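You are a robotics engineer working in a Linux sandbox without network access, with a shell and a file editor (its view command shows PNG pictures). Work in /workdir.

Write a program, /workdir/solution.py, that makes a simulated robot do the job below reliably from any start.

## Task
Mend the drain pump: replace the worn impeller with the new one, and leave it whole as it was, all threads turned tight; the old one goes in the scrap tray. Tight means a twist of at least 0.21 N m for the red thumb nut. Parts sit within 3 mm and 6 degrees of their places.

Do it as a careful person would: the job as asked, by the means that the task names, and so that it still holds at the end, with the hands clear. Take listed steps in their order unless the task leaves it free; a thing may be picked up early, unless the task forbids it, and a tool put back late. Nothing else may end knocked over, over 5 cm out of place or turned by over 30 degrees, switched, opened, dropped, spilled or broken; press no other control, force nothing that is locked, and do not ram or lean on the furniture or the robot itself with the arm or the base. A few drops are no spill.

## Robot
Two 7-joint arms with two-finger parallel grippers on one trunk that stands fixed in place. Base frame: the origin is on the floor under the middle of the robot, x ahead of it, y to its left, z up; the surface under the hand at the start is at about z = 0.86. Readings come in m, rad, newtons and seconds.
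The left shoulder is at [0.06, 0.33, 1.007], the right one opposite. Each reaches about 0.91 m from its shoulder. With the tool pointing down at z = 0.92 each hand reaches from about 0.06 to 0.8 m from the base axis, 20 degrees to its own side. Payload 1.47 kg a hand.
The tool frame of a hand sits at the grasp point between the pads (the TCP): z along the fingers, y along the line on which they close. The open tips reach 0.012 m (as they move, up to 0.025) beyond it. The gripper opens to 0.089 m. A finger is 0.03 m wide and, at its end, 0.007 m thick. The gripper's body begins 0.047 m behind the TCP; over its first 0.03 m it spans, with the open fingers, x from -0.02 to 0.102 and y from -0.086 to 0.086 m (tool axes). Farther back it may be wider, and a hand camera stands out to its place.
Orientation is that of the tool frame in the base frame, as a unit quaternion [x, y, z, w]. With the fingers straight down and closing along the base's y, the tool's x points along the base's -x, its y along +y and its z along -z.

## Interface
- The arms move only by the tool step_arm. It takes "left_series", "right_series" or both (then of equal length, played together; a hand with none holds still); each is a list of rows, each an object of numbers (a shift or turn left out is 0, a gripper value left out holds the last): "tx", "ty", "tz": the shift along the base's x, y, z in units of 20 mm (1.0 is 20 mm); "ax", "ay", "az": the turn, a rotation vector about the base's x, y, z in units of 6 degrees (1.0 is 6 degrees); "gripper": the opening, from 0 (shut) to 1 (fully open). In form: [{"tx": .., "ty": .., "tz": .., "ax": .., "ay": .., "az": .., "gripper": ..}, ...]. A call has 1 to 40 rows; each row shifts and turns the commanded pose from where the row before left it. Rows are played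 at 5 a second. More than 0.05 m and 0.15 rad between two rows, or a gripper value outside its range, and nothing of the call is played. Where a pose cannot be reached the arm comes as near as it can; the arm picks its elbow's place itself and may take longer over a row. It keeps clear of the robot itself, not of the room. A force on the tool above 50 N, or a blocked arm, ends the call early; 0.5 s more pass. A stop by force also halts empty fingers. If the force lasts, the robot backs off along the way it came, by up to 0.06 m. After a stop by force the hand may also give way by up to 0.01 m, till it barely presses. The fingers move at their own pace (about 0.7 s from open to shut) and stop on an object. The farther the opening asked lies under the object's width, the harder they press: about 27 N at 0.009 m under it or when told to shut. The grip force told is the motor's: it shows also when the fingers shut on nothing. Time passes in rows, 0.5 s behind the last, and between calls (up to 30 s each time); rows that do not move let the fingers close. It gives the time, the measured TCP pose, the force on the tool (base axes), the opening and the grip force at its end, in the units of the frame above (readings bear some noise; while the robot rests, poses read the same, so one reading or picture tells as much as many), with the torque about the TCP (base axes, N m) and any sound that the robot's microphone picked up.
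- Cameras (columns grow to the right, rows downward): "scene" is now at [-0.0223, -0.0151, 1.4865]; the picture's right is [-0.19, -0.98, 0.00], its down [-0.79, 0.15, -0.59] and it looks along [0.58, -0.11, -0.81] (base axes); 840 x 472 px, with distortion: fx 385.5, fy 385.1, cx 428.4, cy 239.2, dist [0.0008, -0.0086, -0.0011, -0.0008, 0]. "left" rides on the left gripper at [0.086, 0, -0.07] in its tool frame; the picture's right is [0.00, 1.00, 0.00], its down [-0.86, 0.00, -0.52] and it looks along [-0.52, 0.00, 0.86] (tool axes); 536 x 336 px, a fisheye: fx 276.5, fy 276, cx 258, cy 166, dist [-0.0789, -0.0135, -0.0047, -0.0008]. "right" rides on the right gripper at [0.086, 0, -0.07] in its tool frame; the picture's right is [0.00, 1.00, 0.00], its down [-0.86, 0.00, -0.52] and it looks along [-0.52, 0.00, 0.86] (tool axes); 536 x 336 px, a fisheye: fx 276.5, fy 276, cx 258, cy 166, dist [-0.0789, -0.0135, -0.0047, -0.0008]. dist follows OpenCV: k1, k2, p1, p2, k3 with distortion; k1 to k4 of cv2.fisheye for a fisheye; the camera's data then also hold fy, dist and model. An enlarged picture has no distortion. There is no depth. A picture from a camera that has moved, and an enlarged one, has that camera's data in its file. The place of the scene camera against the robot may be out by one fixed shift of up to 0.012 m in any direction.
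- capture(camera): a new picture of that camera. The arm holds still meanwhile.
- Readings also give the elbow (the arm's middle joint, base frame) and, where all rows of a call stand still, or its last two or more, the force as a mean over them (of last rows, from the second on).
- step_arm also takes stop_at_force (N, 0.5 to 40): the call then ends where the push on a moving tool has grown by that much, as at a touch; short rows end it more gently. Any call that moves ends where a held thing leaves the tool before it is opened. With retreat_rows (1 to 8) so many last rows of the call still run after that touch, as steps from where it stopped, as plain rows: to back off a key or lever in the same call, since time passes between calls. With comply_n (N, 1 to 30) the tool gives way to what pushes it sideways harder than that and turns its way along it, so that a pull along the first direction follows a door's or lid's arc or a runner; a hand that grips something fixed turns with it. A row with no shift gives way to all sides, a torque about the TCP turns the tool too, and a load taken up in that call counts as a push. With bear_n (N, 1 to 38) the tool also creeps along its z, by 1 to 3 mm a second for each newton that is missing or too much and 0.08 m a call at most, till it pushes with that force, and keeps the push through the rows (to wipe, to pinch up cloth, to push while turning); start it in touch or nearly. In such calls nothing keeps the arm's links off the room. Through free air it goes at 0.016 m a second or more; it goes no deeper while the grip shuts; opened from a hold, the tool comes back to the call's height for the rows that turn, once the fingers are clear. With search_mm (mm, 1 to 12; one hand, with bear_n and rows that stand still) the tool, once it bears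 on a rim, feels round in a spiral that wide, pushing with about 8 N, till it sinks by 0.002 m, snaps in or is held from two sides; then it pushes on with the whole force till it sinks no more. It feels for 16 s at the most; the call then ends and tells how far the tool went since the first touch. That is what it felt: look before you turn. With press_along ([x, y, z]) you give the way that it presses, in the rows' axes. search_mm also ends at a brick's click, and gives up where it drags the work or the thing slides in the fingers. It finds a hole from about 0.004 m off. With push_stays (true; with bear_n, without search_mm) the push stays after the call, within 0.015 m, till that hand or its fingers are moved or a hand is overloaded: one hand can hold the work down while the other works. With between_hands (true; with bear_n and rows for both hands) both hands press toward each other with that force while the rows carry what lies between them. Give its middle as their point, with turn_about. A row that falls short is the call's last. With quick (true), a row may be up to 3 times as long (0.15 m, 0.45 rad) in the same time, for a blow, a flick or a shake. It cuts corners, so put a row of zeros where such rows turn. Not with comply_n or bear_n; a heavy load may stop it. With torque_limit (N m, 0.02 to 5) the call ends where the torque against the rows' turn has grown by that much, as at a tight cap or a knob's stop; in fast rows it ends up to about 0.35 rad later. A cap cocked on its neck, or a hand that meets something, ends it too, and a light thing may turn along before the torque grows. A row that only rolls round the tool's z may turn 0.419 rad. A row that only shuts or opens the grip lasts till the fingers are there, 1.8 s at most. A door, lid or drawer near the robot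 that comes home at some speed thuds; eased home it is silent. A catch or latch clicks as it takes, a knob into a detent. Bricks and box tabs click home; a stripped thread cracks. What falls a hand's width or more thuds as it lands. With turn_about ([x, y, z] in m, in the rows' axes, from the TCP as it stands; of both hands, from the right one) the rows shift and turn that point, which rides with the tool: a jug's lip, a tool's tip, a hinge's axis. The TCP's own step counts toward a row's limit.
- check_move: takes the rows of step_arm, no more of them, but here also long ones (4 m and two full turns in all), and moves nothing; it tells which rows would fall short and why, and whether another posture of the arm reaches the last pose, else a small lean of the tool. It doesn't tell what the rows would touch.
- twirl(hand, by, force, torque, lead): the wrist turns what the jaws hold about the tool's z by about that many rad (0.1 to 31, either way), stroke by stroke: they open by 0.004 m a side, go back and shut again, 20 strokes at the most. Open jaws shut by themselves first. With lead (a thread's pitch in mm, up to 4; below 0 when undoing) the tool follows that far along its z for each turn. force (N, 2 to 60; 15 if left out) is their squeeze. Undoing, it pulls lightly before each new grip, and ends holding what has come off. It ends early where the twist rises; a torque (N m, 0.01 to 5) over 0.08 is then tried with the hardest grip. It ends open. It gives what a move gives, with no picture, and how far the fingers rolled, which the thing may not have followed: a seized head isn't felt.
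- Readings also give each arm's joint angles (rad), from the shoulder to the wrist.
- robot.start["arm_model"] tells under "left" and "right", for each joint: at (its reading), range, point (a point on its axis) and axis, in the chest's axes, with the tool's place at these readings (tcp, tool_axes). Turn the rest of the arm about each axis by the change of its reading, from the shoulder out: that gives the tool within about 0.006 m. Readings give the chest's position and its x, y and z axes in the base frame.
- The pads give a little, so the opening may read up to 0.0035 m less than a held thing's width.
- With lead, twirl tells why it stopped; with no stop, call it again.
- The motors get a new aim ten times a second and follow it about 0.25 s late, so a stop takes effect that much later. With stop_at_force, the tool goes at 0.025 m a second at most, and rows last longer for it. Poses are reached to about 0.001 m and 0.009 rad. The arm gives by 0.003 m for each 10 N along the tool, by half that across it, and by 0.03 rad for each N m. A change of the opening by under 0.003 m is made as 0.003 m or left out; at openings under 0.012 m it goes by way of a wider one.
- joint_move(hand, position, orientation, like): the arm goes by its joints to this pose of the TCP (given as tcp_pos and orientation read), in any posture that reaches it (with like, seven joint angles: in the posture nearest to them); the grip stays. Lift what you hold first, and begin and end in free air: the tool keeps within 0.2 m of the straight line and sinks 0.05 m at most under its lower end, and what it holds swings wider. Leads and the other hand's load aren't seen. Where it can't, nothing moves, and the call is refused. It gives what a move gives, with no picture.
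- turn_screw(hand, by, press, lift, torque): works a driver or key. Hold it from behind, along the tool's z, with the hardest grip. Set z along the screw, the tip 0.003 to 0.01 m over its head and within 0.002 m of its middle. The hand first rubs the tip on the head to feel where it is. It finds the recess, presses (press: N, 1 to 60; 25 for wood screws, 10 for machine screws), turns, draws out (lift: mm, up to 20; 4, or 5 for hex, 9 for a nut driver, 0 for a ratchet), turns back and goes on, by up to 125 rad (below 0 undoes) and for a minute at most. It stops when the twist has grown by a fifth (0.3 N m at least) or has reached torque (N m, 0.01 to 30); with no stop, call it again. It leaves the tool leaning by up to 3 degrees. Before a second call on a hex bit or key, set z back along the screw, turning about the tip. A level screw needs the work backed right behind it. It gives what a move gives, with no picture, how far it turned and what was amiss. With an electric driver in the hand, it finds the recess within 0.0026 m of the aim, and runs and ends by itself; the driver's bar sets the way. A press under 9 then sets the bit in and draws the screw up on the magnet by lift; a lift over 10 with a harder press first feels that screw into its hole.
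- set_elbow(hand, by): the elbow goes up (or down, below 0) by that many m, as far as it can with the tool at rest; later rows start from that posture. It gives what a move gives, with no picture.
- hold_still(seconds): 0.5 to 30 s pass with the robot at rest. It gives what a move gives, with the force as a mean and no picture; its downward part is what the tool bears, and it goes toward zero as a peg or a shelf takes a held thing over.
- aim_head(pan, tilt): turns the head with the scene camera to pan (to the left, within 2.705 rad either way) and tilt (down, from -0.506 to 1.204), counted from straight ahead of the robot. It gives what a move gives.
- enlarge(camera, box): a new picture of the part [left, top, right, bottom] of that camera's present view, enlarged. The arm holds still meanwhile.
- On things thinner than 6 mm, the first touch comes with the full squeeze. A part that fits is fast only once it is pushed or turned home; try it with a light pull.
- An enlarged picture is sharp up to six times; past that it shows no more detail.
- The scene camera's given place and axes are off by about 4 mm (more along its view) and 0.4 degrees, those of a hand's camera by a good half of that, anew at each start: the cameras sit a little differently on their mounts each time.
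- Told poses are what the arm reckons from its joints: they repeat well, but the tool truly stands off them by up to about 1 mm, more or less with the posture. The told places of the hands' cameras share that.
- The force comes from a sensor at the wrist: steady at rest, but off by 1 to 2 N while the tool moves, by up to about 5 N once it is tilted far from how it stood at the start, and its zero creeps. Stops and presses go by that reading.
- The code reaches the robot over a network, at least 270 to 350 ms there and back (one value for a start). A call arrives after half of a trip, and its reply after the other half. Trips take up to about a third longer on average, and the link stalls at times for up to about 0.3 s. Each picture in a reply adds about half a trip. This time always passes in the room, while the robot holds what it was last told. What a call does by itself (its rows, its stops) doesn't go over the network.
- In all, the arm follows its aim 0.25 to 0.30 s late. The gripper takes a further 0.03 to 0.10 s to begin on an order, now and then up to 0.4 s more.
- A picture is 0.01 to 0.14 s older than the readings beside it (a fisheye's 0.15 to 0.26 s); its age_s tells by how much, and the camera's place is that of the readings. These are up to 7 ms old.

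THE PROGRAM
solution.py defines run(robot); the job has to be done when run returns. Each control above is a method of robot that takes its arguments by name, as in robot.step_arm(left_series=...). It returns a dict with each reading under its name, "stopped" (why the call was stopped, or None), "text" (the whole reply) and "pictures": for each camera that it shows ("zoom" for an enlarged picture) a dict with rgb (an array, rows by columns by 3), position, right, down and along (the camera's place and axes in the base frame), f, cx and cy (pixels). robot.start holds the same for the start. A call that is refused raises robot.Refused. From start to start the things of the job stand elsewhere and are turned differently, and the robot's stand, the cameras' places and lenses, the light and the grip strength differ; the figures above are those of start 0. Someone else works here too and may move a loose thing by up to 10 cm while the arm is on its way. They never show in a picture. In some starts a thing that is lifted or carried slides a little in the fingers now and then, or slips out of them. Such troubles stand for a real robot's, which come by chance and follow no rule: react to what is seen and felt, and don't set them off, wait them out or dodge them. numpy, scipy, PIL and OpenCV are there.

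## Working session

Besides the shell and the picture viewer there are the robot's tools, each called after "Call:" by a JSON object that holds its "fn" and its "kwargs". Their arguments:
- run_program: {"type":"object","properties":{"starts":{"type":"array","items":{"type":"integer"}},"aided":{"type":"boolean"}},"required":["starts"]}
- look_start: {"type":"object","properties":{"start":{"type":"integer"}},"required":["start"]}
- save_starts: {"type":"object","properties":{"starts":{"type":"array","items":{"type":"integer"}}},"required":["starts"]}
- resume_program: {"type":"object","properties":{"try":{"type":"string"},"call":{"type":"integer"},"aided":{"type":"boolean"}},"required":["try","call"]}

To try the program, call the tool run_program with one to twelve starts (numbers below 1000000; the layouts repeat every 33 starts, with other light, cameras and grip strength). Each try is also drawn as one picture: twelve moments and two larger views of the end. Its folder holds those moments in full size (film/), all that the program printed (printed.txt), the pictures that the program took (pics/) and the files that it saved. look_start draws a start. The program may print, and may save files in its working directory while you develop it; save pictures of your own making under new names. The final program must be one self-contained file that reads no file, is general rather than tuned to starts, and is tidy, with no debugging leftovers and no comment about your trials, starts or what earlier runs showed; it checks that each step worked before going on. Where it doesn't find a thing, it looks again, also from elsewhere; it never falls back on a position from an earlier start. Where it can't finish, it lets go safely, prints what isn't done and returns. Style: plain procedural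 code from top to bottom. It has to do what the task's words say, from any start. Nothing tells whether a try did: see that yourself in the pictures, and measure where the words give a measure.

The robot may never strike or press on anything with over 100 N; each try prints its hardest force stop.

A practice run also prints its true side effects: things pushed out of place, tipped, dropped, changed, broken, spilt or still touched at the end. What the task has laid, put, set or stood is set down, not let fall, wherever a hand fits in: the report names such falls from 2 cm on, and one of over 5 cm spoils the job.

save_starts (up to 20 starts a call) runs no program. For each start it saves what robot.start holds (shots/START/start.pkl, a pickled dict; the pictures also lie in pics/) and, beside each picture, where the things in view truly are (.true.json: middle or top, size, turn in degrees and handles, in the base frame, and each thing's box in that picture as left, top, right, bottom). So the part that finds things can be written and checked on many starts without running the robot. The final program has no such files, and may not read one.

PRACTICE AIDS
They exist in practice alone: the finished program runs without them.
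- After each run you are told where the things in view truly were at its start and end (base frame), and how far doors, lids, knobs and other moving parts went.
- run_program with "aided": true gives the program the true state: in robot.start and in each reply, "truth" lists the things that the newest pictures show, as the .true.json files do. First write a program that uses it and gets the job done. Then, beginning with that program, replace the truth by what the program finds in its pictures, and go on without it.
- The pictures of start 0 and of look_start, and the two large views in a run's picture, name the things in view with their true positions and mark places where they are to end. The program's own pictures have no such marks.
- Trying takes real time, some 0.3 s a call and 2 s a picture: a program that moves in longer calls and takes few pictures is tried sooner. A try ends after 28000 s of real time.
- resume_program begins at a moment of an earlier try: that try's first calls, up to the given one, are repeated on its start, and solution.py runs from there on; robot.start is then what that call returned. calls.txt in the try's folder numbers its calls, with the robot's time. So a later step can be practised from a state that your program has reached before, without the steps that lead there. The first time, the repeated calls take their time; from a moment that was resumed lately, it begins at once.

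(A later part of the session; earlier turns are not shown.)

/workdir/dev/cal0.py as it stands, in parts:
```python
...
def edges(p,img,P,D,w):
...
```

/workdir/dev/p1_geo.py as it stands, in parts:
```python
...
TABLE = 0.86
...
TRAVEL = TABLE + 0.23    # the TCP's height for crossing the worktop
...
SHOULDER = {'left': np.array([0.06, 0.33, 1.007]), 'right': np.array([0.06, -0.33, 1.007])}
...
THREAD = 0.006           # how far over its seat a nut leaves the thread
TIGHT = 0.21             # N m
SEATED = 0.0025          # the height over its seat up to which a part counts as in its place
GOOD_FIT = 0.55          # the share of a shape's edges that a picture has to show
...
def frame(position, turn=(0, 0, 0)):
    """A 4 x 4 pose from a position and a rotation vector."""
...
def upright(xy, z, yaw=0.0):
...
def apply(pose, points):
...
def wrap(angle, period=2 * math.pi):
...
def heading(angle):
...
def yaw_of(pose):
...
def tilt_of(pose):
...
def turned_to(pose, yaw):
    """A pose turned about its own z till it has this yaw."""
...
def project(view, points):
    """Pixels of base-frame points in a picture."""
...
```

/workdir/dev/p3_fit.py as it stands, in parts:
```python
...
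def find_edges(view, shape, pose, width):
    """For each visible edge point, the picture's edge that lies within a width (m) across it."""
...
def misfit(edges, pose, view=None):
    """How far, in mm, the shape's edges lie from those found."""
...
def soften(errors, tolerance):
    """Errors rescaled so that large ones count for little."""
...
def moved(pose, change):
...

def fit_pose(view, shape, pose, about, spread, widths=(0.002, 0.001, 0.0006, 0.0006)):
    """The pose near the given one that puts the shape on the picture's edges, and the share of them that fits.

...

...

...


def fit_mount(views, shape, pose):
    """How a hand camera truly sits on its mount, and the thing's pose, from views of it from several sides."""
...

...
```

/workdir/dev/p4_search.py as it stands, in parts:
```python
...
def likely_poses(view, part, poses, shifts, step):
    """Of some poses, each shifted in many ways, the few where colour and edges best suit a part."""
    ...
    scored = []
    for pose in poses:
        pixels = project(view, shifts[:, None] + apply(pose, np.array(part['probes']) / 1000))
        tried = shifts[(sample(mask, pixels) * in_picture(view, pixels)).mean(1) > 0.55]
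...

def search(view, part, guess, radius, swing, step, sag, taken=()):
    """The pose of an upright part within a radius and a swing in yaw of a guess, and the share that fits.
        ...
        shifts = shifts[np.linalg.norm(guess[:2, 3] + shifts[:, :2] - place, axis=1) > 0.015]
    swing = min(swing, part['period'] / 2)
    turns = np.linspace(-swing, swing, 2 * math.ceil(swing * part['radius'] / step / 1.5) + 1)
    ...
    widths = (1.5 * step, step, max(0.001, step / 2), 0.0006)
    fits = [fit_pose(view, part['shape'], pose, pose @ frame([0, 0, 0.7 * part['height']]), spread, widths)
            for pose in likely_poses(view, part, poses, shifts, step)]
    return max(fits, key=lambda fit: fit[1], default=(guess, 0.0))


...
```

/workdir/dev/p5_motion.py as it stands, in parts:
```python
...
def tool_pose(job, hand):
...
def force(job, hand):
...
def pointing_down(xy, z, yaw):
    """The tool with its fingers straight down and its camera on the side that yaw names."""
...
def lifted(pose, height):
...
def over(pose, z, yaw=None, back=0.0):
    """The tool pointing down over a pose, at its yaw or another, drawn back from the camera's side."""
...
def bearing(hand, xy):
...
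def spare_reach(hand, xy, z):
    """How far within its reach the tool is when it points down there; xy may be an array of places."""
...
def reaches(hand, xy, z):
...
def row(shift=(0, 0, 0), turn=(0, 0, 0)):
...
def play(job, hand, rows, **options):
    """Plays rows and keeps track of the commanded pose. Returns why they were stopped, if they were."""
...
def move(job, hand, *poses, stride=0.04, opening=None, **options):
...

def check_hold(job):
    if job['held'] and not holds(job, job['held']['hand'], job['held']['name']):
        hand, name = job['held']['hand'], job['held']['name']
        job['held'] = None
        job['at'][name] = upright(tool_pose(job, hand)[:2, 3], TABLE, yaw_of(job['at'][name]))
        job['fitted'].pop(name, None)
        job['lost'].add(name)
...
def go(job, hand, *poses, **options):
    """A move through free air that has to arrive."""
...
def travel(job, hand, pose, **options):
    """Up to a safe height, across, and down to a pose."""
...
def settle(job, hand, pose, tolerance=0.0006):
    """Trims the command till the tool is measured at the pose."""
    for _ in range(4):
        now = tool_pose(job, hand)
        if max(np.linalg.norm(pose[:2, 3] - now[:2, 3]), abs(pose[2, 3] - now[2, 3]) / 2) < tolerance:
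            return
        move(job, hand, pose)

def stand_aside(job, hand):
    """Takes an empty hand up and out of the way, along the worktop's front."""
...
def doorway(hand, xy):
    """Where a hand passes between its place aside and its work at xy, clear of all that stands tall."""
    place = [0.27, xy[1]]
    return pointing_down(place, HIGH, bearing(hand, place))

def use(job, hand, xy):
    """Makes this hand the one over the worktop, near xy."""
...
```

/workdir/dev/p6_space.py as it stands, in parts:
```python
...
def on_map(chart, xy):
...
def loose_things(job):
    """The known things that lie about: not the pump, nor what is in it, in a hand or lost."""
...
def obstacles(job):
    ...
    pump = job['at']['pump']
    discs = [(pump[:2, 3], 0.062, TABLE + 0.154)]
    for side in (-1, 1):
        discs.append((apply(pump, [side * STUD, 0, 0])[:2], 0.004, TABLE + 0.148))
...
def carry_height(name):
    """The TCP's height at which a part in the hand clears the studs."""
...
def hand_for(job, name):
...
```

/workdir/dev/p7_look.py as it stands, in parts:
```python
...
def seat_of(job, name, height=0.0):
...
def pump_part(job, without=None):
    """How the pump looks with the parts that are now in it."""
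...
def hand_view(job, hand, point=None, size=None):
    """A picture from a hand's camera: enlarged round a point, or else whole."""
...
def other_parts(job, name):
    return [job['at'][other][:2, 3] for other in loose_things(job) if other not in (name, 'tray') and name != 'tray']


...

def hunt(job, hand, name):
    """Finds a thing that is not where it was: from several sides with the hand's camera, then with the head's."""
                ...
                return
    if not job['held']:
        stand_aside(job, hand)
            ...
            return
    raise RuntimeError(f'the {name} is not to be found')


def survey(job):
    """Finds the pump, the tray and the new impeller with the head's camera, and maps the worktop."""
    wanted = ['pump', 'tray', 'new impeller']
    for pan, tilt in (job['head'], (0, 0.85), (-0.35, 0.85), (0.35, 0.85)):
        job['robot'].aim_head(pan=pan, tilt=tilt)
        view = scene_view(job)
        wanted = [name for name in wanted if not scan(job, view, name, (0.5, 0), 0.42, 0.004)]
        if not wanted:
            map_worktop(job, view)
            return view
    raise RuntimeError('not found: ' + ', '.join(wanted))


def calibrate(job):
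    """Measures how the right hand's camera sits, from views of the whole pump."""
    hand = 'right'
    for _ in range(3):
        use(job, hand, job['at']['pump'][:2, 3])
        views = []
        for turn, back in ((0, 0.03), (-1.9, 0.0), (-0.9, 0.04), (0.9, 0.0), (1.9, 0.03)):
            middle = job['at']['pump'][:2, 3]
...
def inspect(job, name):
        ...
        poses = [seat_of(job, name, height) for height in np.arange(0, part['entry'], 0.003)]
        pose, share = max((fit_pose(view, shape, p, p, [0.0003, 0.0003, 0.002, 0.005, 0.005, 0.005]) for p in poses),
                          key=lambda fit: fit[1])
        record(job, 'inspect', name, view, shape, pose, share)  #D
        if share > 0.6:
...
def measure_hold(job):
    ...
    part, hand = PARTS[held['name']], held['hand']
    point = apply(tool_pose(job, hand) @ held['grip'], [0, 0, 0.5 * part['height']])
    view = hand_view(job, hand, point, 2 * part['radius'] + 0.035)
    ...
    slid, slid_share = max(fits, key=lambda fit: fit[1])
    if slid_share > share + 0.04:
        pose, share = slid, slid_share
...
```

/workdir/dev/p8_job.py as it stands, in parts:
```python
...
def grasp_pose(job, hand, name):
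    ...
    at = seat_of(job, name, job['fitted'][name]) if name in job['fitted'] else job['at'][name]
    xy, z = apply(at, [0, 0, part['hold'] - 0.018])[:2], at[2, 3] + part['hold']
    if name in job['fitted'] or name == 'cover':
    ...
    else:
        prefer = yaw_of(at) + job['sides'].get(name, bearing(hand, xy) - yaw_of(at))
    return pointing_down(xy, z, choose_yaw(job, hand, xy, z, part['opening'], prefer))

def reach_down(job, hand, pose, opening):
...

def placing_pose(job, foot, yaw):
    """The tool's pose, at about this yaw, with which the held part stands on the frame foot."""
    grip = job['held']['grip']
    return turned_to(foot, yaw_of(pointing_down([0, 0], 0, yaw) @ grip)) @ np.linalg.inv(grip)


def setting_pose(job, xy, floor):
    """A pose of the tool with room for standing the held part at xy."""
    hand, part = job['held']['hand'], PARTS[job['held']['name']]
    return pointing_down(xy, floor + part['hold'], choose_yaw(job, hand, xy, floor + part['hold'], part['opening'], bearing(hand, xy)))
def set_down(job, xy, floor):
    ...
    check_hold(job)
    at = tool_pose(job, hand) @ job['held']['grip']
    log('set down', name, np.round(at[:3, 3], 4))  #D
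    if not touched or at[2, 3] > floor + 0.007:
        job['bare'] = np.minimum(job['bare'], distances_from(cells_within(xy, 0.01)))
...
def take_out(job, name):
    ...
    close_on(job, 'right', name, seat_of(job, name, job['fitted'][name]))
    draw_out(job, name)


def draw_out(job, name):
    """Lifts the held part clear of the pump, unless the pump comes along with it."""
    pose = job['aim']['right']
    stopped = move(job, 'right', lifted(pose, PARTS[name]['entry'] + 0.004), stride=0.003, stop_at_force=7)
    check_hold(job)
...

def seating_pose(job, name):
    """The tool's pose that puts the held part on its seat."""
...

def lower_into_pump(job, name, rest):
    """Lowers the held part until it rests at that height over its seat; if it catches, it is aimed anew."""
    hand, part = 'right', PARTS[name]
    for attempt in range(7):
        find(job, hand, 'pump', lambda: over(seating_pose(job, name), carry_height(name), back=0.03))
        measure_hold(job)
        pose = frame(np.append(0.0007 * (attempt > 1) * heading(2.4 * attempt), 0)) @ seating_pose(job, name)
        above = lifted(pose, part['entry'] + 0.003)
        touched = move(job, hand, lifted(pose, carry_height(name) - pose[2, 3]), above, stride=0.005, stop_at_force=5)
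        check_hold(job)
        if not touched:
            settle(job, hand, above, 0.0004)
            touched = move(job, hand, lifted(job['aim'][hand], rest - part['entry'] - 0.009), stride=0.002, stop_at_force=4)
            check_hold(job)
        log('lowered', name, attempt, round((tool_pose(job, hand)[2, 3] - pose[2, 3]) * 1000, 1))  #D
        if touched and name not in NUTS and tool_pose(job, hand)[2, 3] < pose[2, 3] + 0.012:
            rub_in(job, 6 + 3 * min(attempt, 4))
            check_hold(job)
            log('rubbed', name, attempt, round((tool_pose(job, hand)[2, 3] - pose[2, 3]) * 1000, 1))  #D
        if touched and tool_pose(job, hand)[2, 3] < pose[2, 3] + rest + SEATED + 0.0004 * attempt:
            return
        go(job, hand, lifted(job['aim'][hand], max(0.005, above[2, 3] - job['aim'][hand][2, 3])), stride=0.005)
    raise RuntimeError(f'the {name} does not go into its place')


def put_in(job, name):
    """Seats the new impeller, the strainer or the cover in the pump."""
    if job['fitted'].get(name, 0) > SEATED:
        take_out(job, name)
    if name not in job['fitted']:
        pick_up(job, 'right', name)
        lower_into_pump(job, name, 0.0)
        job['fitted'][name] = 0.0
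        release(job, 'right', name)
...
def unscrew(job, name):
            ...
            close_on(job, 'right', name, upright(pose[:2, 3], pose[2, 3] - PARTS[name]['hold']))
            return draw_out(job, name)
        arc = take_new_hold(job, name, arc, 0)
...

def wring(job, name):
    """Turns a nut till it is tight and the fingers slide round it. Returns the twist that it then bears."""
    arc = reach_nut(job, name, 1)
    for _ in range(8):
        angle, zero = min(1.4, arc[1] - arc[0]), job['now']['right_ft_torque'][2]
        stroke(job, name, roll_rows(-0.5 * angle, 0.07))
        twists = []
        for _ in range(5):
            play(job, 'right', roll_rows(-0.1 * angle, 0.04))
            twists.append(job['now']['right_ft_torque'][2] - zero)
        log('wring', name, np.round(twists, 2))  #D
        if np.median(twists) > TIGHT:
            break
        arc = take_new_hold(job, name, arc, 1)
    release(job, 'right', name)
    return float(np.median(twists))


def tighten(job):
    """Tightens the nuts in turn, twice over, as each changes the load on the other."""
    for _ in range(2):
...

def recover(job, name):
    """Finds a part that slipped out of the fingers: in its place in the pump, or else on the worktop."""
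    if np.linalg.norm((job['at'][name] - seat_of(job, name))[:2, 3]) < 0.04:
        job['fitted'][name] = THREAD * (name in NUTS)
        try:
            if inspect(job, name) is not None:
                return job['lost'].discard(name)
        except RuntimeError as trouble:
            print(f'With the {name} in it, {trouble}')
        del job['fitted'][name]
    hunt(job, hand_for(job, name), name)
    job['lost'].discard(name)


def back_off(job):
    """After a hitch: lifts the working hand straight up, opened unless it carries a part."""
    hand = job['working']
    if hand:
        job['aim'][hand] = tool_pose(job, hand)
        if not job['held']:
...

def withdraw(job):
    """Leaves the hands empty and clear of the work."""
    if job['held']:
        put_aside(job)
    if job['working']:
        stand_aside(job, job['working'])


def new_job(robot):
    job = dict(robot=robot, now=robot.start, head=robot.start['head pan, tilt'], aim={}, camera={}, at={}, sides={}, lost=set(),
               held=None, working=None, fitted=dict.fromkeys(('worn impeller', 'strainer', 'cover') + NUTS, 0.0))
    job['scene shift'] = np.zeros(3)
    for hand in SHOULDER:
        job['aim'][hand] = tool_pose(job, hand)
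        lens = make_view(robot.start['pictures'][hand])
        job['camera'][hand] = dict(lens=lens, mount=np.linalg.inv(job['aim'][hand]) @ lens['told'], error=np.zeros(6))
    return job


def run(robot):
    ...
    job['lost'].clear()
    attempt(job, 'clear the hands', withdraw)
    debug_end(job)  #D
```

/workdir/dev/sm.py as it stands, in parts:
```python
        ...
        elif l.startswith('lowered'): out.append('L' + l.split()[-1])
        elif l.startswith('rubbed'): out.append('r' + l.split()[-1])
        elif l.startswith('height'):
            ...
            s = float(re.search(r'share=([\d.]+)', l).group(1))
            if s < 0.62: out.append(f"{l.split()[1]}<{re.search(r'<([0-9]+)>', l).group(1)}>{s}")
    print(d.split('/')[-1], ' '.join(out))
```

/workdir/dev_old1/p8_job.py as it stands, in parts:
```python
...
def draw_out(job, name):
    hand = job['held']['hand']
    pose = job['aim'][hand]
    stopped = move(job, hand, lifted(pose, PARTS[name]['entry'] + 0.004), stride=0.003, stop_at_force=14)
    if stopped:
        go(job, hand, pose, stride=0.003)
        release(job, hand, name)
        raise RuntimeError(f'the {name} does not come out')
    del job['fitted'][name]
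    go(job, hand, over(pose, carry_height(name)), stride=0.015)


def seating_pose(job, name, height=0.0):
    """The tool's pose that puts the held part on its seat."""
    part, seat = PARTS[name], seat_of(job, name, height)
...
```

```bash
cd /workdir && cp -r dev dev_old2 && python - <<'E'
def edit(p, *pairs):
    s=open(p).read()
    for a,b in pairs:
        if isinstance(a,tuple):
            i=s.index(a[0]); j=s.index(a[1],i); s=s[:i]+b+s[j:]
        else:
            assert s.count(a)==1,(p,a,s.count(a)); s=s.replace(a,b)
    open(p,'w').write(s)

edit('dev/p1_geo.py',
('TIGHT = 0.21             # N m\n','TIGHT = 0.21             # the twist, in N m, that a nut has to bear\nLEAN = 0.22              # how far the tool may lean to make up for a part that sits aslant in it\n'))

edit('dev/p3_fit.py',
(('def fit_pose(','def fit_mount('),'''def fit_pose(views, shape, pose, about, spread, widths=(0.002, 0.001, 0.0006, 0.0006)):
    """The pose near the given one that puts the shape on the pictures' edges, and the share of them that fits.

    spread tells how far the pose may be off along and round the axes of the frame about.
    """
    spread = np.array(spread, float)
    rest = np.linalg.inv(about) @ pose
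    change = np.zeros(6)
    for width in widths:
        found = [find_edges(view, shape, moved(about, change) @ rest, width) for view in views]
        found = [edges for edges in found if edges]
        if not found:
            return pose, 0.0
        weight = np.concatenate([edges['weight'] for edges in found])
        gain = weight * math.sqrt(40 * len(found) / len(weight)) / 0.2

        def misses(c):
            return np.concatenate([misfit(edges, moved(about, c) @ rest) for edges in found])

        change = least_squares(lambda c: np.append(gain * soften(misses(c), width * 300), c / spread),
                               change, x_scale=np.minimum(spread, 0.01), max_nfev=12).x
    close = abs(misses(change)) < max(0.45, 900 / found[0]['scale'])
    return moved(about, change) @ rest, float((close & (weight > 0.2)).sum() / max(len(close), 40 * len(views)))


def best_of(fits):
    return max(fits, key=lambda fit: fit[1], default=(np.eye(4), 0.0))


'''))

edit('dev/p4_search.py',
(('def search(','    swing = min('),'''def shifts_round(xy, radius, step, taken):
    """Shifts from a place to those round it that are near a hand's reach and not taken by other parts."""
    offsets = np.arange(-radius, radius + step / 2, step)
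    shifts = np.stack(np.meshgrid(offsets, offsets, [0.0]), -1).reshape(-1, 3)
    places = xy + shifts[:, :2]
    free = np.max([spare_reach(hand, places, TRAVEL) for hand in SHOULDER], 0) > -0.06
    for place in taken:
        free &= np.linalg.norm(places - place, axis=1) > 0.015
    return shifts[free]


def search(view, part, guess, radius, swing, step, sag, taken=()):
    """The pose of an upright part within a radius and a swing in yaw of a guess, and the share that fits.

    sag tells how far its height may be off, and taken where other parts stand.
    """
'''),
('''    fits = [fit_pose(view, part['shape'], pose, pose @ frame([0, 0, 0.7 * part['height']]), spread, widths)
            for pose in likely_poses(view, part, poses, shifts, step)]
    return max(fits, key=lambda fit: fit[1], default=(guess, 0.0))
''','''    return best_of(fit_pose([view], part['shape'], pose, pose @ frame([0, 0, 0.7 * part['height']]), spread, widths)
                   for pose in likely_poses(view, part, poses, shifts_round(guess[:2, 3], radius, step, taken), step))


def search_aslant(views, part, guesses, radius, taken):
    """The pose of a part that may lean, within a radius of some upright guesses, and the share that fits all views."""
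    middle = frame([0, 0, part['height'] / 2])
    leans = [np.zeros(3)] + [np.append(lean * heading(k * math.pi / 3 + 2.5 * lean), 0) for lean in (0.2, 0.4) for k in range(6)]
    poses = [guess @ middle @ frame([0, 0, 0], lean) @ np.linalg.inv(middle) for guess in guesses for lean in leans]
    shifts = shifts_round(guesses[0][:2, 3], radius, 0.003, taken)
    spread = [0.01, 0.01, 0.01, 0.15, 0.15, 0.15 if part['period'] else 1e-5]
    fits = []
    for view in views:
        for pose in likely_poses(view, part, poses, shifts, 0.003):
            pose = fit_pose([view], part['shape'], pose, pose @ middle, spread, (0.004, 0.002))[0]
            fits.append(fit_pose(views, part['shape'], pose, pose @ middle, spread, (0.006, 0.004, 0.002, 0.001, 0.0006)))
    return best_of(fits)
'''),
("    for pose in poses:\n        pixels = project(view, shifts[:, None]","    for pose in poses if len(shifts) else []:\n        pixels = project(view, shifts[:, None]"))

edit('dev/p5_motion.py',
('''        hand, name = job['held']['hand'], job['held']['name']
        job['held'] = None
        job['at'][name] = upright(tool_pose(job, hand)[:2, 3], TABLE, yaw_of(job['at'][name]))
''','''        name, at = job['held']['name'], held_at(job)
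        job['held'] = None
        job['at'][name] = upright(at[:2, 3], TABLE, yaw_of(at))
'''),
('def check_hold(job):','''def held_at(job):
    return tool_pose(job, job['held']['hand']) @ job['held']['grip']


def check_hold(job):'''),
('''    """Trims the command till the tool is measured at the pose."""
    for _ in range(4):
        now = tool_pose(job, hand)
        if max(np.linalg.norm(pose[:2, 3] - now[:2, 3]), abs(pose[2, 3] - now[2, 3]) / 2) < tolerance:
            return
''','''    """Trims the command till the tool is measured at the pose, unless it bears on something."""
    for _ in range(4):
        miss = (pose - tool_pose(job, hand))[:3, 3]
        if max(np.linalg.norm(miss[:2]), abs(miss[2]) / 2) < tolerance or np.linalg.norm(force(job, hand)) > 7:
            return
'''),
("    place = [0.27, xy[1]]\n","    place = [0.27, np.clip(xy[1], SHOULDER[hand][1] - 0.43, SHOULDER[hand][1] + 0.43)]\n"))

edit('dev/p6_space.py',
("    discs = [(pump[:2, 3], 0.062, TABLE + 0.154)]\n","    discs = [(pump[:2, 3], 0.062, TABLE + 0.154), (pump[:2, 3], 0.013, TABLE + 0.154)]\n"))

edit('dev/p7_look.py',
('''    return [job['at'][other][:2, 3] for other in loose_things(job) if other not in (name, 'tray') and name != 'tray']
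''','''    """Where the parts stand that might be taken for this one."""
    places = [job['at'][other] for other in loose_things(job) if other not in (name, 'tray') and name != 'tray']
    places += [seat_of(job, other) for other in NUTS if name in NUTS and other in job['fitted']]
    return [place[:2, 3] for place in places]
'''),
('''    raise RuntimeError(f'the {name} is not to be found')
''','''    raise RuntimeError(f'the {name} is not to be found')


def find_fallen(job, hand, name, middle, radius, heights):
    """Looks from three sides for a part that may lie aslant, and notes its pose if it is there."""
    part, views = PARTS[name], []
    use(job, hand, middle)
    for turn in (-1.4, 0, 1.4):
        pose = viewpoint_near(job, hand, middle, turn, 0.02, TRAVEL + 0.015)
        if pose is not None:
            travel(job, hand, pose, opening=0.07)
            views.append(hand_view(job, hand, np.append(middle, np.mean(heights) + part['height'] / 2), 2 * (radius + part['radius'])))
            views[-1]['blockers'].append((pump_part(job)['shape'], job['at']['pump']))
    if 'impeller' in name:
        part = dict(part, shape=IMPELLER, period=0)
    turns = np.linspace(-0.3, 0.3, 7) if part['period'] else [0]
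    guesses = [upright(middle, z, yaw_of(job['at'][name]) + turn) for z in heights for turn in turns]
    pose, share = search_aslant(views, part, guesses, radius, other_parts(job, name))
    for view in views: record(job, 'fallen', name, view, part['shape'], pose, share)  #D
    if share > GOOD_FIT:
        job['at'][name] = pose
    return share > GOOD_FIT
'''),
(('def hunt(','    if not job[\'held\']:'),'''def viewpoint_near(job, hand, xy, turn, back, z):
    """A pose for looking at a place that is in reach and clear of tall things, if there is one."""
    home = bearing(hand, xy)
    places = xy - back * heading(home + turn) - np.arange(0, 0.3, 0.02)[:, None] * heading(home)
    places = places[reaches(hand, places, z) & (on_map(job['tall'], places) > 0.06)]
    return pointing_down(places[0], z, home + turn) if len(places) else None


def hunt(job, hand, name):
    """Finds a thing that is not where it was: from several sides with the hand's camera, then with the head's."""
    middle = job['at'][name][:2, 3]
    use(job, hand, middle)
    for turn, back in ((0, 0.03), (2.0, 0.03), (-2.0, 0.03), (1.0, -0.08), (-1.0, -0.08)):
        pose = viewpoint_near(job, hand, middle, turn, back, TRAVEL + 0.05)
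        if pose is not None:
            travel(job, hand, pose)
            if scan(job, hand_view(job, hand, np.append(middle, TABLE + 0.02), 0.45), name, middle, 0.2, 0.003):
                return
'''),
('''        pose, share = max((fit_pose(view, shape, p, p, [0.0003, 0.0003, 0.002, 0.005, 0.005, 0.005]) for p in poses),
                          key=lambda fit: fit[1])
''','''        pose, share = best_of(fit_pose([view], shape, p, p, [0.0003, 0.0003, 0.002, 0.005, 0.005, 0.005]) for p in poses)
'''),
(('    point = apply(tool_pose(job, hand) @ held','    if slid_share >'),'''    view = hand_view(job, hand, apply(held_at(job), [0, 0, 0.5 * part['height']]), 2 * part['radius'] + 0.035)
    view['blockers'] = view['blockers'][:1]
    pads, before = view['tool'] @ frame([0, 0, 0.018]), view['tool'] @ held['grip']
    turned = [before @ upright([0, 0], 0, 0.075 * k) for k in (sorted(range(-7, 8), key=abs) if part['period'] else [0])]
    spin = 0.04 if part['period'] else 1e-5
    firm, loose = [0.002, 0.002, 0.0005, 0.003, 0.003, spin], [0.003, 0.002, 0.003, 0.01, 0.1, spin]
    pose, share = best_of(fit_pose([view], part['shape'], frame(x * pads[:3, 0]) @ p, pads, firm, (0.003, 0.002, 0.001, 0.0006))
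                          for p in turned for x in (0, -0.003, 0.003))
    record(job, 'hold', held['name'], view, part['shape'], pose, share)  #D
    fits = [fit_pose([view], part['shape'], pose, pads, loose)]
    if fits[0][1] < 0.75:
        poses = [pads @ frame([0, 0, 0], [0, pitch, 0]) @ np.linalg.inv(pads) @ p
                 for pitch in np.linspace(-0.45, 0.45, 19) for p in turned]
        shifts = np.array([[x, 0, z] for x in np.arange(-8, 9) for z in np.arange(-4, 14)]) / 1000 @ pads[:3, :3].T
        fits += [fit_pose([view], part['shape'], p, pads, loose) for p in likely_poses(view, part, poses, shifts, 0.0015)]
    slid, slid_share = best_of(fits)
'''))

edit('dev/p8_job.py',
(("    xy, z = apply(at, [0, 0, part['hold'] - 0.018])","    else:\n        prefer = yaw_of(at) + job"),'''    pads = apply(at, [0, 0, part['hold'] - 0.018])
    xy, z = pads[:2], pads[2] + 0.018 + 0.02 * max(0.0, tilt_of(at) - 0.03)
    if tilt_of(at) > 0.1:
        prefer = bearing(hand, xy) + wrap(math.atan2(at[1, 2], at[0, 2]) - bearing(hand, xy), math.pi)
    elif name in job['fitted'] or name == 'cover':
        prefer = yaw_of(at) + part['side']
'''),
(('def placing_pose','def setting_pose'),'''def placing_pose(job, foot, yaw):
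    """The tool's pose, at about this yaw, that stands the held part on the frame foot as upright as it can."""
    grip = job['held']['grip']
    pose = turned_to(foot, yaw_of(pointing_down([0, 0], 0, yaw) @ grip)) @ np.linalg.inv(grip)
    excess = np.cross(pose[:3, 2], [0, 0, -1]) * (1 - LEAN / max(tilt_of(pose), LEAN))
    return frame(foot[:3, 3], excess) @ frame(-foot[:3, 3]) @ pose


'''),
("    at = tool_pose(job, hand) @ job['held']['grip']\n","    at = held_at(job)\n"),
("at[2, 3] > floor + 0.007:","at[2, 3] > floor + 0.008 + PARTS[name]['radius'] * tilt_of(at):"),
("    draw_out(job, name)\n\n\ndef draw_out(job, name):","    draw_out(job, 'right', name)\n\n\ndef draw_out(job, hand, name):"),
(("    pose = job['aim']['right']\n    stopped = move","def seating_pose"),'''    pose = job['aim'][hand]
    stopped = move(job, hand, lifted(pose, PARTS[name]['entry'] + 0.004), stride=0.003, stop_at_force=7)
    check_hold(job)
    if stopped:
        move(job, hand, pose, stride=0.002, stop_at_force=5)
        release(job, hand, name)
        raise RuntimeError(f'the {name} does not come out')
    job['fitted'].pop(name, None)
    go(job, hand, over(pose, max(carry_height(name), job['aim'][hand][2, 3])), stride=0.015)


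'''),
("return draw_out(job, name)","return draw_out(job, 'right', name)"),
(('def lower_into_pump','def put_in'),'''def lower_into_pump(job, name, rest):
    """Lowers the held part until it rests at that height over its seat; if it catches, it feels its way or is aimed anew."""
    hand, part = 'right', PARTS[name]
    for attempt in range(5):
        find(job, hand, 'pump', lambda: over(seating_pose(job, name), carry_height(name), back=0.03))
        measure_hold(job)
        if tilt_of(job['held']['grip']) > LEAN:
            put_aside(job)
            raise RuntimeError(f'the {name} has turned in the fingers')
        pose = seating_pose(job, name)
        above, goal = lifted(pose, part['entry'] + 0.003), pose[2, 3] + rest + SEATED + 0.0004 * attempt
        touched = move(job, hand, lifted(pose, carry_height(name) - pose[2, 3]), above, stride=0.005, stop_at_force=5)
        check_hold(job)
        if not touched:
            settle(job, hand, above, 0.0004)
            touched = move(job, hand, lifted(job['aim'][hand], rest - part['entry'] - 0.009), stride=0.002, stop_at_force=4)
            check_hold(job)
        log('lowered', name, attempt, round((tool_pose(job, hand)[2, 3] - pose[2, 3]) * 1000, 1))  #D
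        if touched and goal < tool_pose(job, hand)[2, 3] < above[2, 3]:
            play(job, hand, [row()] * 3, bear_n=8 if name in NUTS else 11, search_mm=4)
            check_hold(job)
            log('searched', name, attempt, round((tool_pose(job, hand)[2, 3] - pose[2, 3]) * 1000, 1))  #D
        if touched and name not in NUTS and tool_pose(job, hand)[2, 3] < pose[2, 3] + 0.012:
            rub_in(job, 8 + 2 * attempt)
            check_hold(job)
            log('rubbed', name, attempt, round((tool_pose(job, hand)[2, 3] - pose[2, 3]) * 1000, 1))  #D
        if touched and tool_pose(job, hand)[2, 3] < goal:
            return
        go(job, hand, lifted(job['aim'][hand], max(0.005, above[2, 3] - job['aim'][hand][2, 3])), stride=0.005)
    raise RuntimeError(f'the {name} does not go into its place')


'''),
(('def wring','def tighten'),'''def wring(job, name):
    """Turns a nut in short steps till it bears well over the twist asked. Returns the most that it bore."""
    arc, borne = reach_nut(job, name, 1), 0.0
    for _ in range(8):
        zero = job['now']['right_ft_torque'][2]
        stroke(job, name, [])
        for _ in range(round(min(1.6, arc[1] - arc[0]) / 0.11)):
            play(job, 'right', roll_rows(-0.11, 0.04))
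            borne = max(borne, job['now']['right_ft_torque'][2] - zero)
            if borne > 1.6 * TIGHT:
                break
        log('wring', name, round(borne, 2))  #D
        if borne > 1.25 * TIGHT:
            break
        arc = take_new_hold(job, name, arc, 1)
    release(job, 'right', name)
    return borne


'''),
(('def recover','def back_off'),'''def recover(job, name):
    """Finds a part that slipped out of the fingers, on the pump or beside it, and takes it again."""
    part, middle, pump = PARTS[name], job['at'][name][:2, 3], job['at']['pump'][:2, 3]
    heights = seat_of(job, name)[2, 3] + np.arange(0.003, part['entry'] + 0.012, 0.008)
    hand = 'right'
    if np.linalg.norm(middle - pump) > 0.13 or not find_fallen(job, hand, name, pump, 0.07 if name in NUTS else 0.03, heights):
        hand = hand_for(job, name)
        if not find_fallen(job, hand, name, middle, 0.1, [TABLE + 0.004]):
            hunt(job, hand, name)
            return job['lost'].discard(name)
    pose = grasp_pose(job, hand, name)
    go(job, hand, over(pose, max(TRAVEL, pose[2, 3] + 0.04)))
    reach_down(job, hand, pose, part['opening'])
    close_on(job, hand, name, job['at'][name])
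    job['lost'].discard(name)
    draw_out(job, hand, name)


'''),
(('def withdraw','def new_job'),'''def withdraw(job):
    """Leaves the hands empty and clear of the work."""
    if job['held']:
        put_aside(job)
    if job['working']:
        stand_aside(job, job['working'])


def let_go(job):
    """Lowers what a hand still holds till it touches, and withdraws."""
    if job['held']:
        hand, name = job['held']['hand'], job['held']['name']
        move(job, hand, over(job['aim'][hand], TABLE + PARTS[name]['hold'] - 0.005), stride=0.005, stop_at_force=3)
        release(job, hand, name)
    withdraw(job)


'''),
("    attempt(job, 'clear the hands', withdraw)\n","    if not attempt(job, 'clear the hands', withdraw):\n        attempt(job, 'let go', let_go)\n"))

edit('dev/sm.py',
("        elif l.startswith('rubbed')","        elif l.startswith('searched'): out.append('s' + l.split()[-1])\n        elif l.startswith('DROP'): out.append(l)\n        elif l.startswith('rubbed')"),
("v = sorted(map(float, re.findall(r'-?\\d+\\.\\d*', l))); out.append(f'w{v[2]:.2f}')","out.append('w' + l.split()[-1])"),
("            if s < 0.62:","            if s < 0.62 or 'fallen' in l:"))
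E
grep -n "fit_pose(view" dev/p*.py | grep -v "def fit"; python dev/build.py; python -m pyflakes solution.py 2>&1 | head; cat dev/h1.py | head -30
```

```text
dev/p4_search.py:87:            fits.append(fit_pose(views, part['shape'], pose, pose @ middle, spread, (0.006, 0.004, 0.002, 0.001, 0.0006)))
1630 lines
python3.13: No module named pyflakes
from rec import *
for f in ('p5_motion','p6_space','p7_look'): exec(open(f'/workdir/dev/{f}.py').read())
def height_in_pump(job, name):
    part, seat = PARTS[name], seat_of(job, name)
    rest = pump_part(dict(job, fitted={n: h for n, h in job['fitted'].items() if n != name}))['shape']
    view = dict(job['view'], blockers=job['view']['blockers'] + [(rest, job['at']['pump'])])
    shape = IMPELLER if 'impeller' in name else part['shape']
    fits = [fit_pose(view, shape, p, p, [0.0003, 0.0003, 0.002, 0.005, 0.005, 0.005]) for p in (seat_of(job, name, h) for h in np.arange(0, part['entry'], 0.003))]
    return [(round((np.linalg.inv(seat) @ p)[2, 3] * 1000, 1), round(s, 2)) for p, s in sorted(fits, key=lambda f: -f[1])]
for d in sys.argv[1:]:
    seen = {}
    for r in records(d):
        if r['tag'] == 'glance' and r['name'] == 'pump' and r['fitted']:
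            f = r['fitted']; names = [n for n in NUTS if n in f] or [n for n in ('cover', 'strainer', 'worn impeller', 'new impeller') if n in f][:1]
            key = (tuple(f), r['held'] and r['held']['name'])
            if key in seen: continue
            seen[key] = 1
            job = dict(at={'pump': r['pose']}, fitted=f, view=r['view'])
            for n in names:
                fits = height_in_pump(job, n); other = [x for x in fits if abs(x[0] - fits[0][0]) > 2][:1]
                print(d[-3:], r['n'], n, 'held' if r['held'] else '', f'{r["share"]:.2f}', *[f'{a}:{b}' for a, b in fits[:1] + other], end=' | ')
    print()
```

```bash
cd /workdir && ls dev runs tmp | head -150 && wc -l dev/p*.py && cat dev/p1_geo.py dev/p2_models.py
```

```text
dev:
base.py
build.py
cal0.py
debug.py
dims.py
e1.py
e2.py
h1.py
m2.py
m3.py
m4.py
m5.py
m6.py
maps.py
meas.py
p1_geo.py
p2_models.py
p3_fit.py
p4_search.py
p5_motion.py
p6_space.py
p7_look.py
p8_job.py
plan.py
rec.py
sm.py
vt.py

runs:
003_start4
004_start4
005_start4
006_start4
007_start4
008_start4
009_start4
010_start4
011_start4
012_start4
013_start4
014_start4
015_start4
016_start4
017_start0
017_start1
017_start19
017_start2
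017_start23
017_start25
017_start26
017_start30
018_start1
018_start4
019_start0
019_start1
019_start19
019_start2
019_start23
019_start25
019_start30
019_start4
020_start1
021_start0
021_start25
021_start30
021_start4
022_start4
023_start4
024_start4
025_start4
026_start1
026_start34
026_start35
026_start45
026_start46
026_start48
026_start49
026_start50
026_start52
026_start56
026_start57
026_start65
027_start67
027_start69
027_start71
027_start72
027_start73
027_start74
027_start78
027_start79
027_start81
027_start82
027_start85
027_start90

tmp:
a.png
b.png
cal4.npy
el.py
ex.py
fit.pkl
geo.py
imp.py
mont.py
summ.py
summ2.py
x1.py
x2.py
  104 dev/p1_geo.py
  100 dev/p2_models.py
  147 dev/p3_fit.py
  119 dev/p4_search.py
  179 dev/p5_motion.py
  175 dev/p6_space.py
  279 dev/p7_look.py
  471 dev/p8_job.py
   27 dev/plan.py
 1601 total
import math

import cv2
import numpy as np
from scipy import ndimage
from scipy.optimize import least_squares
from scipy.spatial.transform import Rotation

TABLE = 0.86
TALL = TABLE + 0.27      # how high unknown large things are taken to stand
TRAVEL = TABLE + 0.23    # the TCP's height for crossing the worktop
HIGH = TABLE + 0.34      # the TCP's height for passing over tall things
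SHOULDER = {'left': np.array([0.06, 0.33, 1.007]), 'right': np.array([0.06, -0.33, 1.007])}
ASIDE = {'left': (0.28, 0.5), 'right': (0.28, -0.52)}
PITCH = 0.001
THREAD = 0.006           # how far over its seat a nut leaves the thread
TIGHT = 0.21             # the twist, in N m, that a nut has to bear
LEAN = 0.22              # how far the tool may lean to make up for a part that sits aslant in it
SEATED = 0.0025          # the height over its seat up to which a part counts as in its place
GOOD_FIT = 0.55          # the share of a shape's edges that a picture has to show
CELL = 0.004
GRID = np.stack(np.meshgrid(np.arange(0.1, 0.9, CELL), np.arange(-0.7, 0.7, CELL), [TABLE], indexing='ij'), -1)[:, :, 0]


# ---------------------------------------------------------------- geometry

def frame(position, turn=(0, 0, 0)):
    """A 4 x 4 pose from a position and a rotation vector."""
    pose = np.eye(4)
    pose[:3, :3] = Rotation.from_rotvec(turn).as_matrix()
    pose[:3, 3] = position
    return pose


def upright(xy, z, yaw=0.0):
    return frame([xy[0], xy[1], z], [0, 0, yaw])


def apply(pose, points):
    return np.asarray(points, float) @ pose[:3, :3].T + pose[:3, 3]


def wrap(angle, period=2 * math.pi):
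    return (angle + period / 2) % period - period / 2


def heading(angle):
    return np.array([math.cos(angle), math.sin(angle)])


def yaw_of(pose):
    return math.atan2(pose[1, 0], pose[0, 0])


def tilt_of(pose):
    return math.acos(min(1.0, abs(pose[2, 2])))


def turned_to(pose, yaw):
    """A pose turned about its own z till it has this yaw."""
    return pose @ upright([0, 0], 0, yaw - yaw_of(pose))


def project(view, points):
    """Pixels of base-frame points in a picture."""
    local = (np.asarray(points, float) - view['pose'][:3, 3]) @ view['pose'][:3, :3]
    x, y, z = local[..., 0], local[..., 1], np.maximum(local[..., 2], 1e-3)
    k = view.get('dist')
    if view.get('model') == 'fisheye':
        r = np.hypot(x, y) + 1e-12
        t = np.arctan2(r, local[..., 2])
        scale = t * (1 + k[0] * t ** 2 + k[1] * t ** 4 + k[2] * t ** 6 + k[3] * t ** 8) / r
    elif k is not None:
        r2 = np.minimum((x * x + y * y) / (z * z), 2.5)
        scale = (1 + k[0] * r2 + k[1] * r2 ** 2) / z
    else:
        scale = 1 / z
    return np.stack([view['f'] * x * scale + view['cx'],
                     view.get('fy', view['f']) * y * scale + view['cy']], -1)


def sample(image, pixels):
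    pixels = np.asarray(pixels, np.float32)
    flat = pixels.reshape(-1, 2)
    spare = -len(flat) % 1024
    grid = np.concatenate([flat, np.zeros((spare, 2), np.float32)]).reshape(-1, 1024, 2)
    values = cv2.remap(image, grid, None, cv2.INTER_LINEAR, borderMode=cv2.BORDER_REPLICATE)
    return values.reshape(-1, *image.shape[2:])[:len(flat)].reshape(*pixels.shape[:-1], *image.shape[2:])


def in_picture(view, pixels, margin=3):
    rows, columns = view['rgb'].shape[:2]
    return ((pixels > margin) & (pixels < [columns - margin, rows - margin])).all(-1)


def make_view(picture):
    """A picture with its camera's pose and a smoothed copy that lifts the shadows."""
    view = dict(picture)
    axes = np.array([picture['right'], picture['down'], picture['along']], float).T
    view['pose'] = frame(picture['position'], Rotation.from_matrix(axes).as_rotvec())
    view['told'] = view['pose']
    view['soft'] = cv2.GaussianBlur(np.sqrt(picture['rgb'].astype(np.float32) + 12), (0, 0), 0.8)
    view['blockers'] = []
    return view


# ---------------------------------------------------------------- shapes of the parts
# A shape is a list of upright convex prisms. Figures are in mm, from the middle of its foot.

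def circle(radius, x=0.0):
    angles = np.linspace(0, 2 * math.pi, max(16, int(3 * radius)), endpoint=False)
    return np.stack([x + radius * np.cos(angles), radius * np.sin(angles)], 1)


def polygon(corners, spacing=3.0):
    corners = np.array(corners, float)
    pieces = []
    for a, b in zip(corners, np.roll(corners, -1, 0)):
        count = max(1, round(np.linalg.norm(b - a) / spacing))
        pieces.append(a + np.outer(np.arange(count) / count, b - a))
    return np.concatenate(pieces)


def mirrored(quarter):
    """The outline that has these corners in each of its four quarters."""
    half = list(quarter) + [(-x, y) for x, y in reversed(quarter)]
    return polygon(half + [(-x, -y) for x, y in half])


def box(x0, x1, y0, y1):
    return np.array([(x1, y0), (x1, y1), (x0, y1), (x0, y0)], float)


def prism(outline, low, top, edges, solid=True):
    return dict(outline=outline / 1000, low=low / 1000, top=top / 1000, edges=edges, solid=solid)


def rim(outline, z, edges='near far'):
    return prism(outline, z, z, edges, False)


def raised(shape, z, x=0.0):
    return [dict(p, outline=p['outline'] + [x, 0], low=p['low'] + z, top=p['top'] + z) for p in shape]


def vane(angle):
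    c, s = heading(angle)
    return polygon(box(9, 25, -1, 1), 2.0) @ np.array([[c, s], [-s, c]])


def fingers(gap):
    """The two fingers in the tool frame, a little oversize."""
    shape = []
    for side in (1, -1):
        for thick, low, top in ((9, -25, 26), (17, -25, 12), (45, -60, -12)):
            near, far = side * (gap * 500 - 0.8), side * (gap * 500 + thick)
            shape.append(prism(box(-16, 16, min(near, far), max(near, far)), low, top, ''))
    return shape


def ring(radius, z, x=0.0):
    return [(x + radius * math.cos(a), radius * math.sin(a), z) for a in np.arange(8) * math.pi / 4 + 0.3]


STUD = 0.053
FLANGE = mirrored([(63.9, 9.9), (32.2, 35.2), (25, 39.3), (17, 40.9)])
NUT = [prism(circle(13.93), 5.85, 14.9, 'far foot'), rim(circle(13.24), 16, 'near'), rim(circle(3), 16)]
COVER = [prism(circle(38.7), 0, 44, 'foot'), prism(box(-11, 11, -61, -30), 12, 34, ''), prism(FLANGE, 44, 48.6, 'near far'),
         rim(circle(3.95, 53), 48.6), rim(circle(3.95, -53), 48.6),
         prism(circle(12.5), 48.6, 76, ''), rim(circle(13), 76), rim(circle(10.25), 76)]
STRAINER = [prism(circle(33.4), 0, 6, 'foot'), prism(circle(31.1), 6, 31.8, 'near far'),
            prism(circle(8.05), 31.8, 44.5, 'sides'), rim(circle(6.5), 46)]
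IMPELLER = [prism(circle(27.1), 0, 3, 'near far foot'), prism(circle(6.95), 3, 24.5, 'far'), rim(circle(5.5), 26, 'near')]
VANES = [rim(vane(k * math.pi / 3), 10) for k in range(6)]
MOTOR = [prism(mirrored([(79.9, 54.9)]), 0, 6, 'near far'), prism(box(-22, 22, -24, 48), 5, 45, ''),
         prism(FLANGE, 64, 68.4, 'near far'), rim(circle(38.6), 77.8), rim(circle(33.85), 77.8), rim(circle(2), 85),
         prism(circle(2.95, 53), 70, 147, 'sides'), rim(circle(2, 53), 148),
         prism(circle(2.95, -53), 70, 147, 'sides'), rim(circle(2, -53), 148)]
TRAY = [rim(mirrored([(60, 42), (57.5, 47.5), (52, 50)]), 12)]

# period: the turn after which a part looks the same, 0 if it is round. hold: the TCP's height over its foot.
# seat: its foot's place in the pump. entry: the height over the seat at which it is clear of the pump.
NUT_FACTS = dict(shape=NUT, colour='red', probes=ring(8, 15), period=0, radius=0.014, height=0.016,
                 hold=0.027, width=0.028, opening=0.038, entry=0.022, side=math.pi / 2)
IMPELLER_FACTS = dict(shape=IMPELLER, probes=ring(20, 4), period=0, radius=0.027, height=0.026,
                      hold=0.037, width=0.014, opening=0.032, entry=0.016, seat=(0, 0, 0.07),
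                      side=0.75 * math.pi)
PARTS = {
    'first nut': dict(NUT_FACTS, seat=(-STUD, 0, 0.127)),
    'second nut': dict(NUT_FACTS, seat=(STUD, 0, 0.127)),
    'cover': dict(shape=COVER, colour='grey', probes=ring(30, 49), period=math.pi, radius=0.065, height=0.076,
                  hold=0.077, width=0.026, opening=0.044, entry=0.027, seat=(0, 0, 0.078), side=math.pi / 2,
                  mark=('grey', [(x, y, 35) for x in (-4, 4) for y in (-50, -56)])),
    'strainer': dict(shape=STRAINER, colour='yellow', probes=ring(22, 34), period=0, radius=0.034, height=0.046,
                     hold=0.06, width=0.016, opening=0.032, entry=0.027, seat=(0, 0, 0.07), side=0.75 * math.pi),
    'worn impeller': dict(IMPELLER_FACTS, colour='tan'),
    'new impeller': dict(IMPELLER_FACTS, colour='grey', shape=IMPELLER + VANES, period=math.pi / 3),
    'tray': dict(shape=TRAY, colour='red', period=math.pi, radius=0.075, height=0.012,
                 probes=[(x, y, 6) for x in (-48, -24, 0, 24, 48) for y in (-38, -12, 12, 38)]),
    'pump': dict(shape=MOTOR, colour='grey', period=math.pi, radius=0.07, height=0.148,
                 probes=[(x, y, 70) for x in (-42, 42) for y in (-20, 0, 20)] + [(x, y, 6) for x in (-65, 65) for y in (-40, 40)],
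                 mark=('yellow', [(x, 49, z) for x in (-10, 0, 10) for z in (24, 32)])),
}
NUTS = ('first nut', 'second nut')
```

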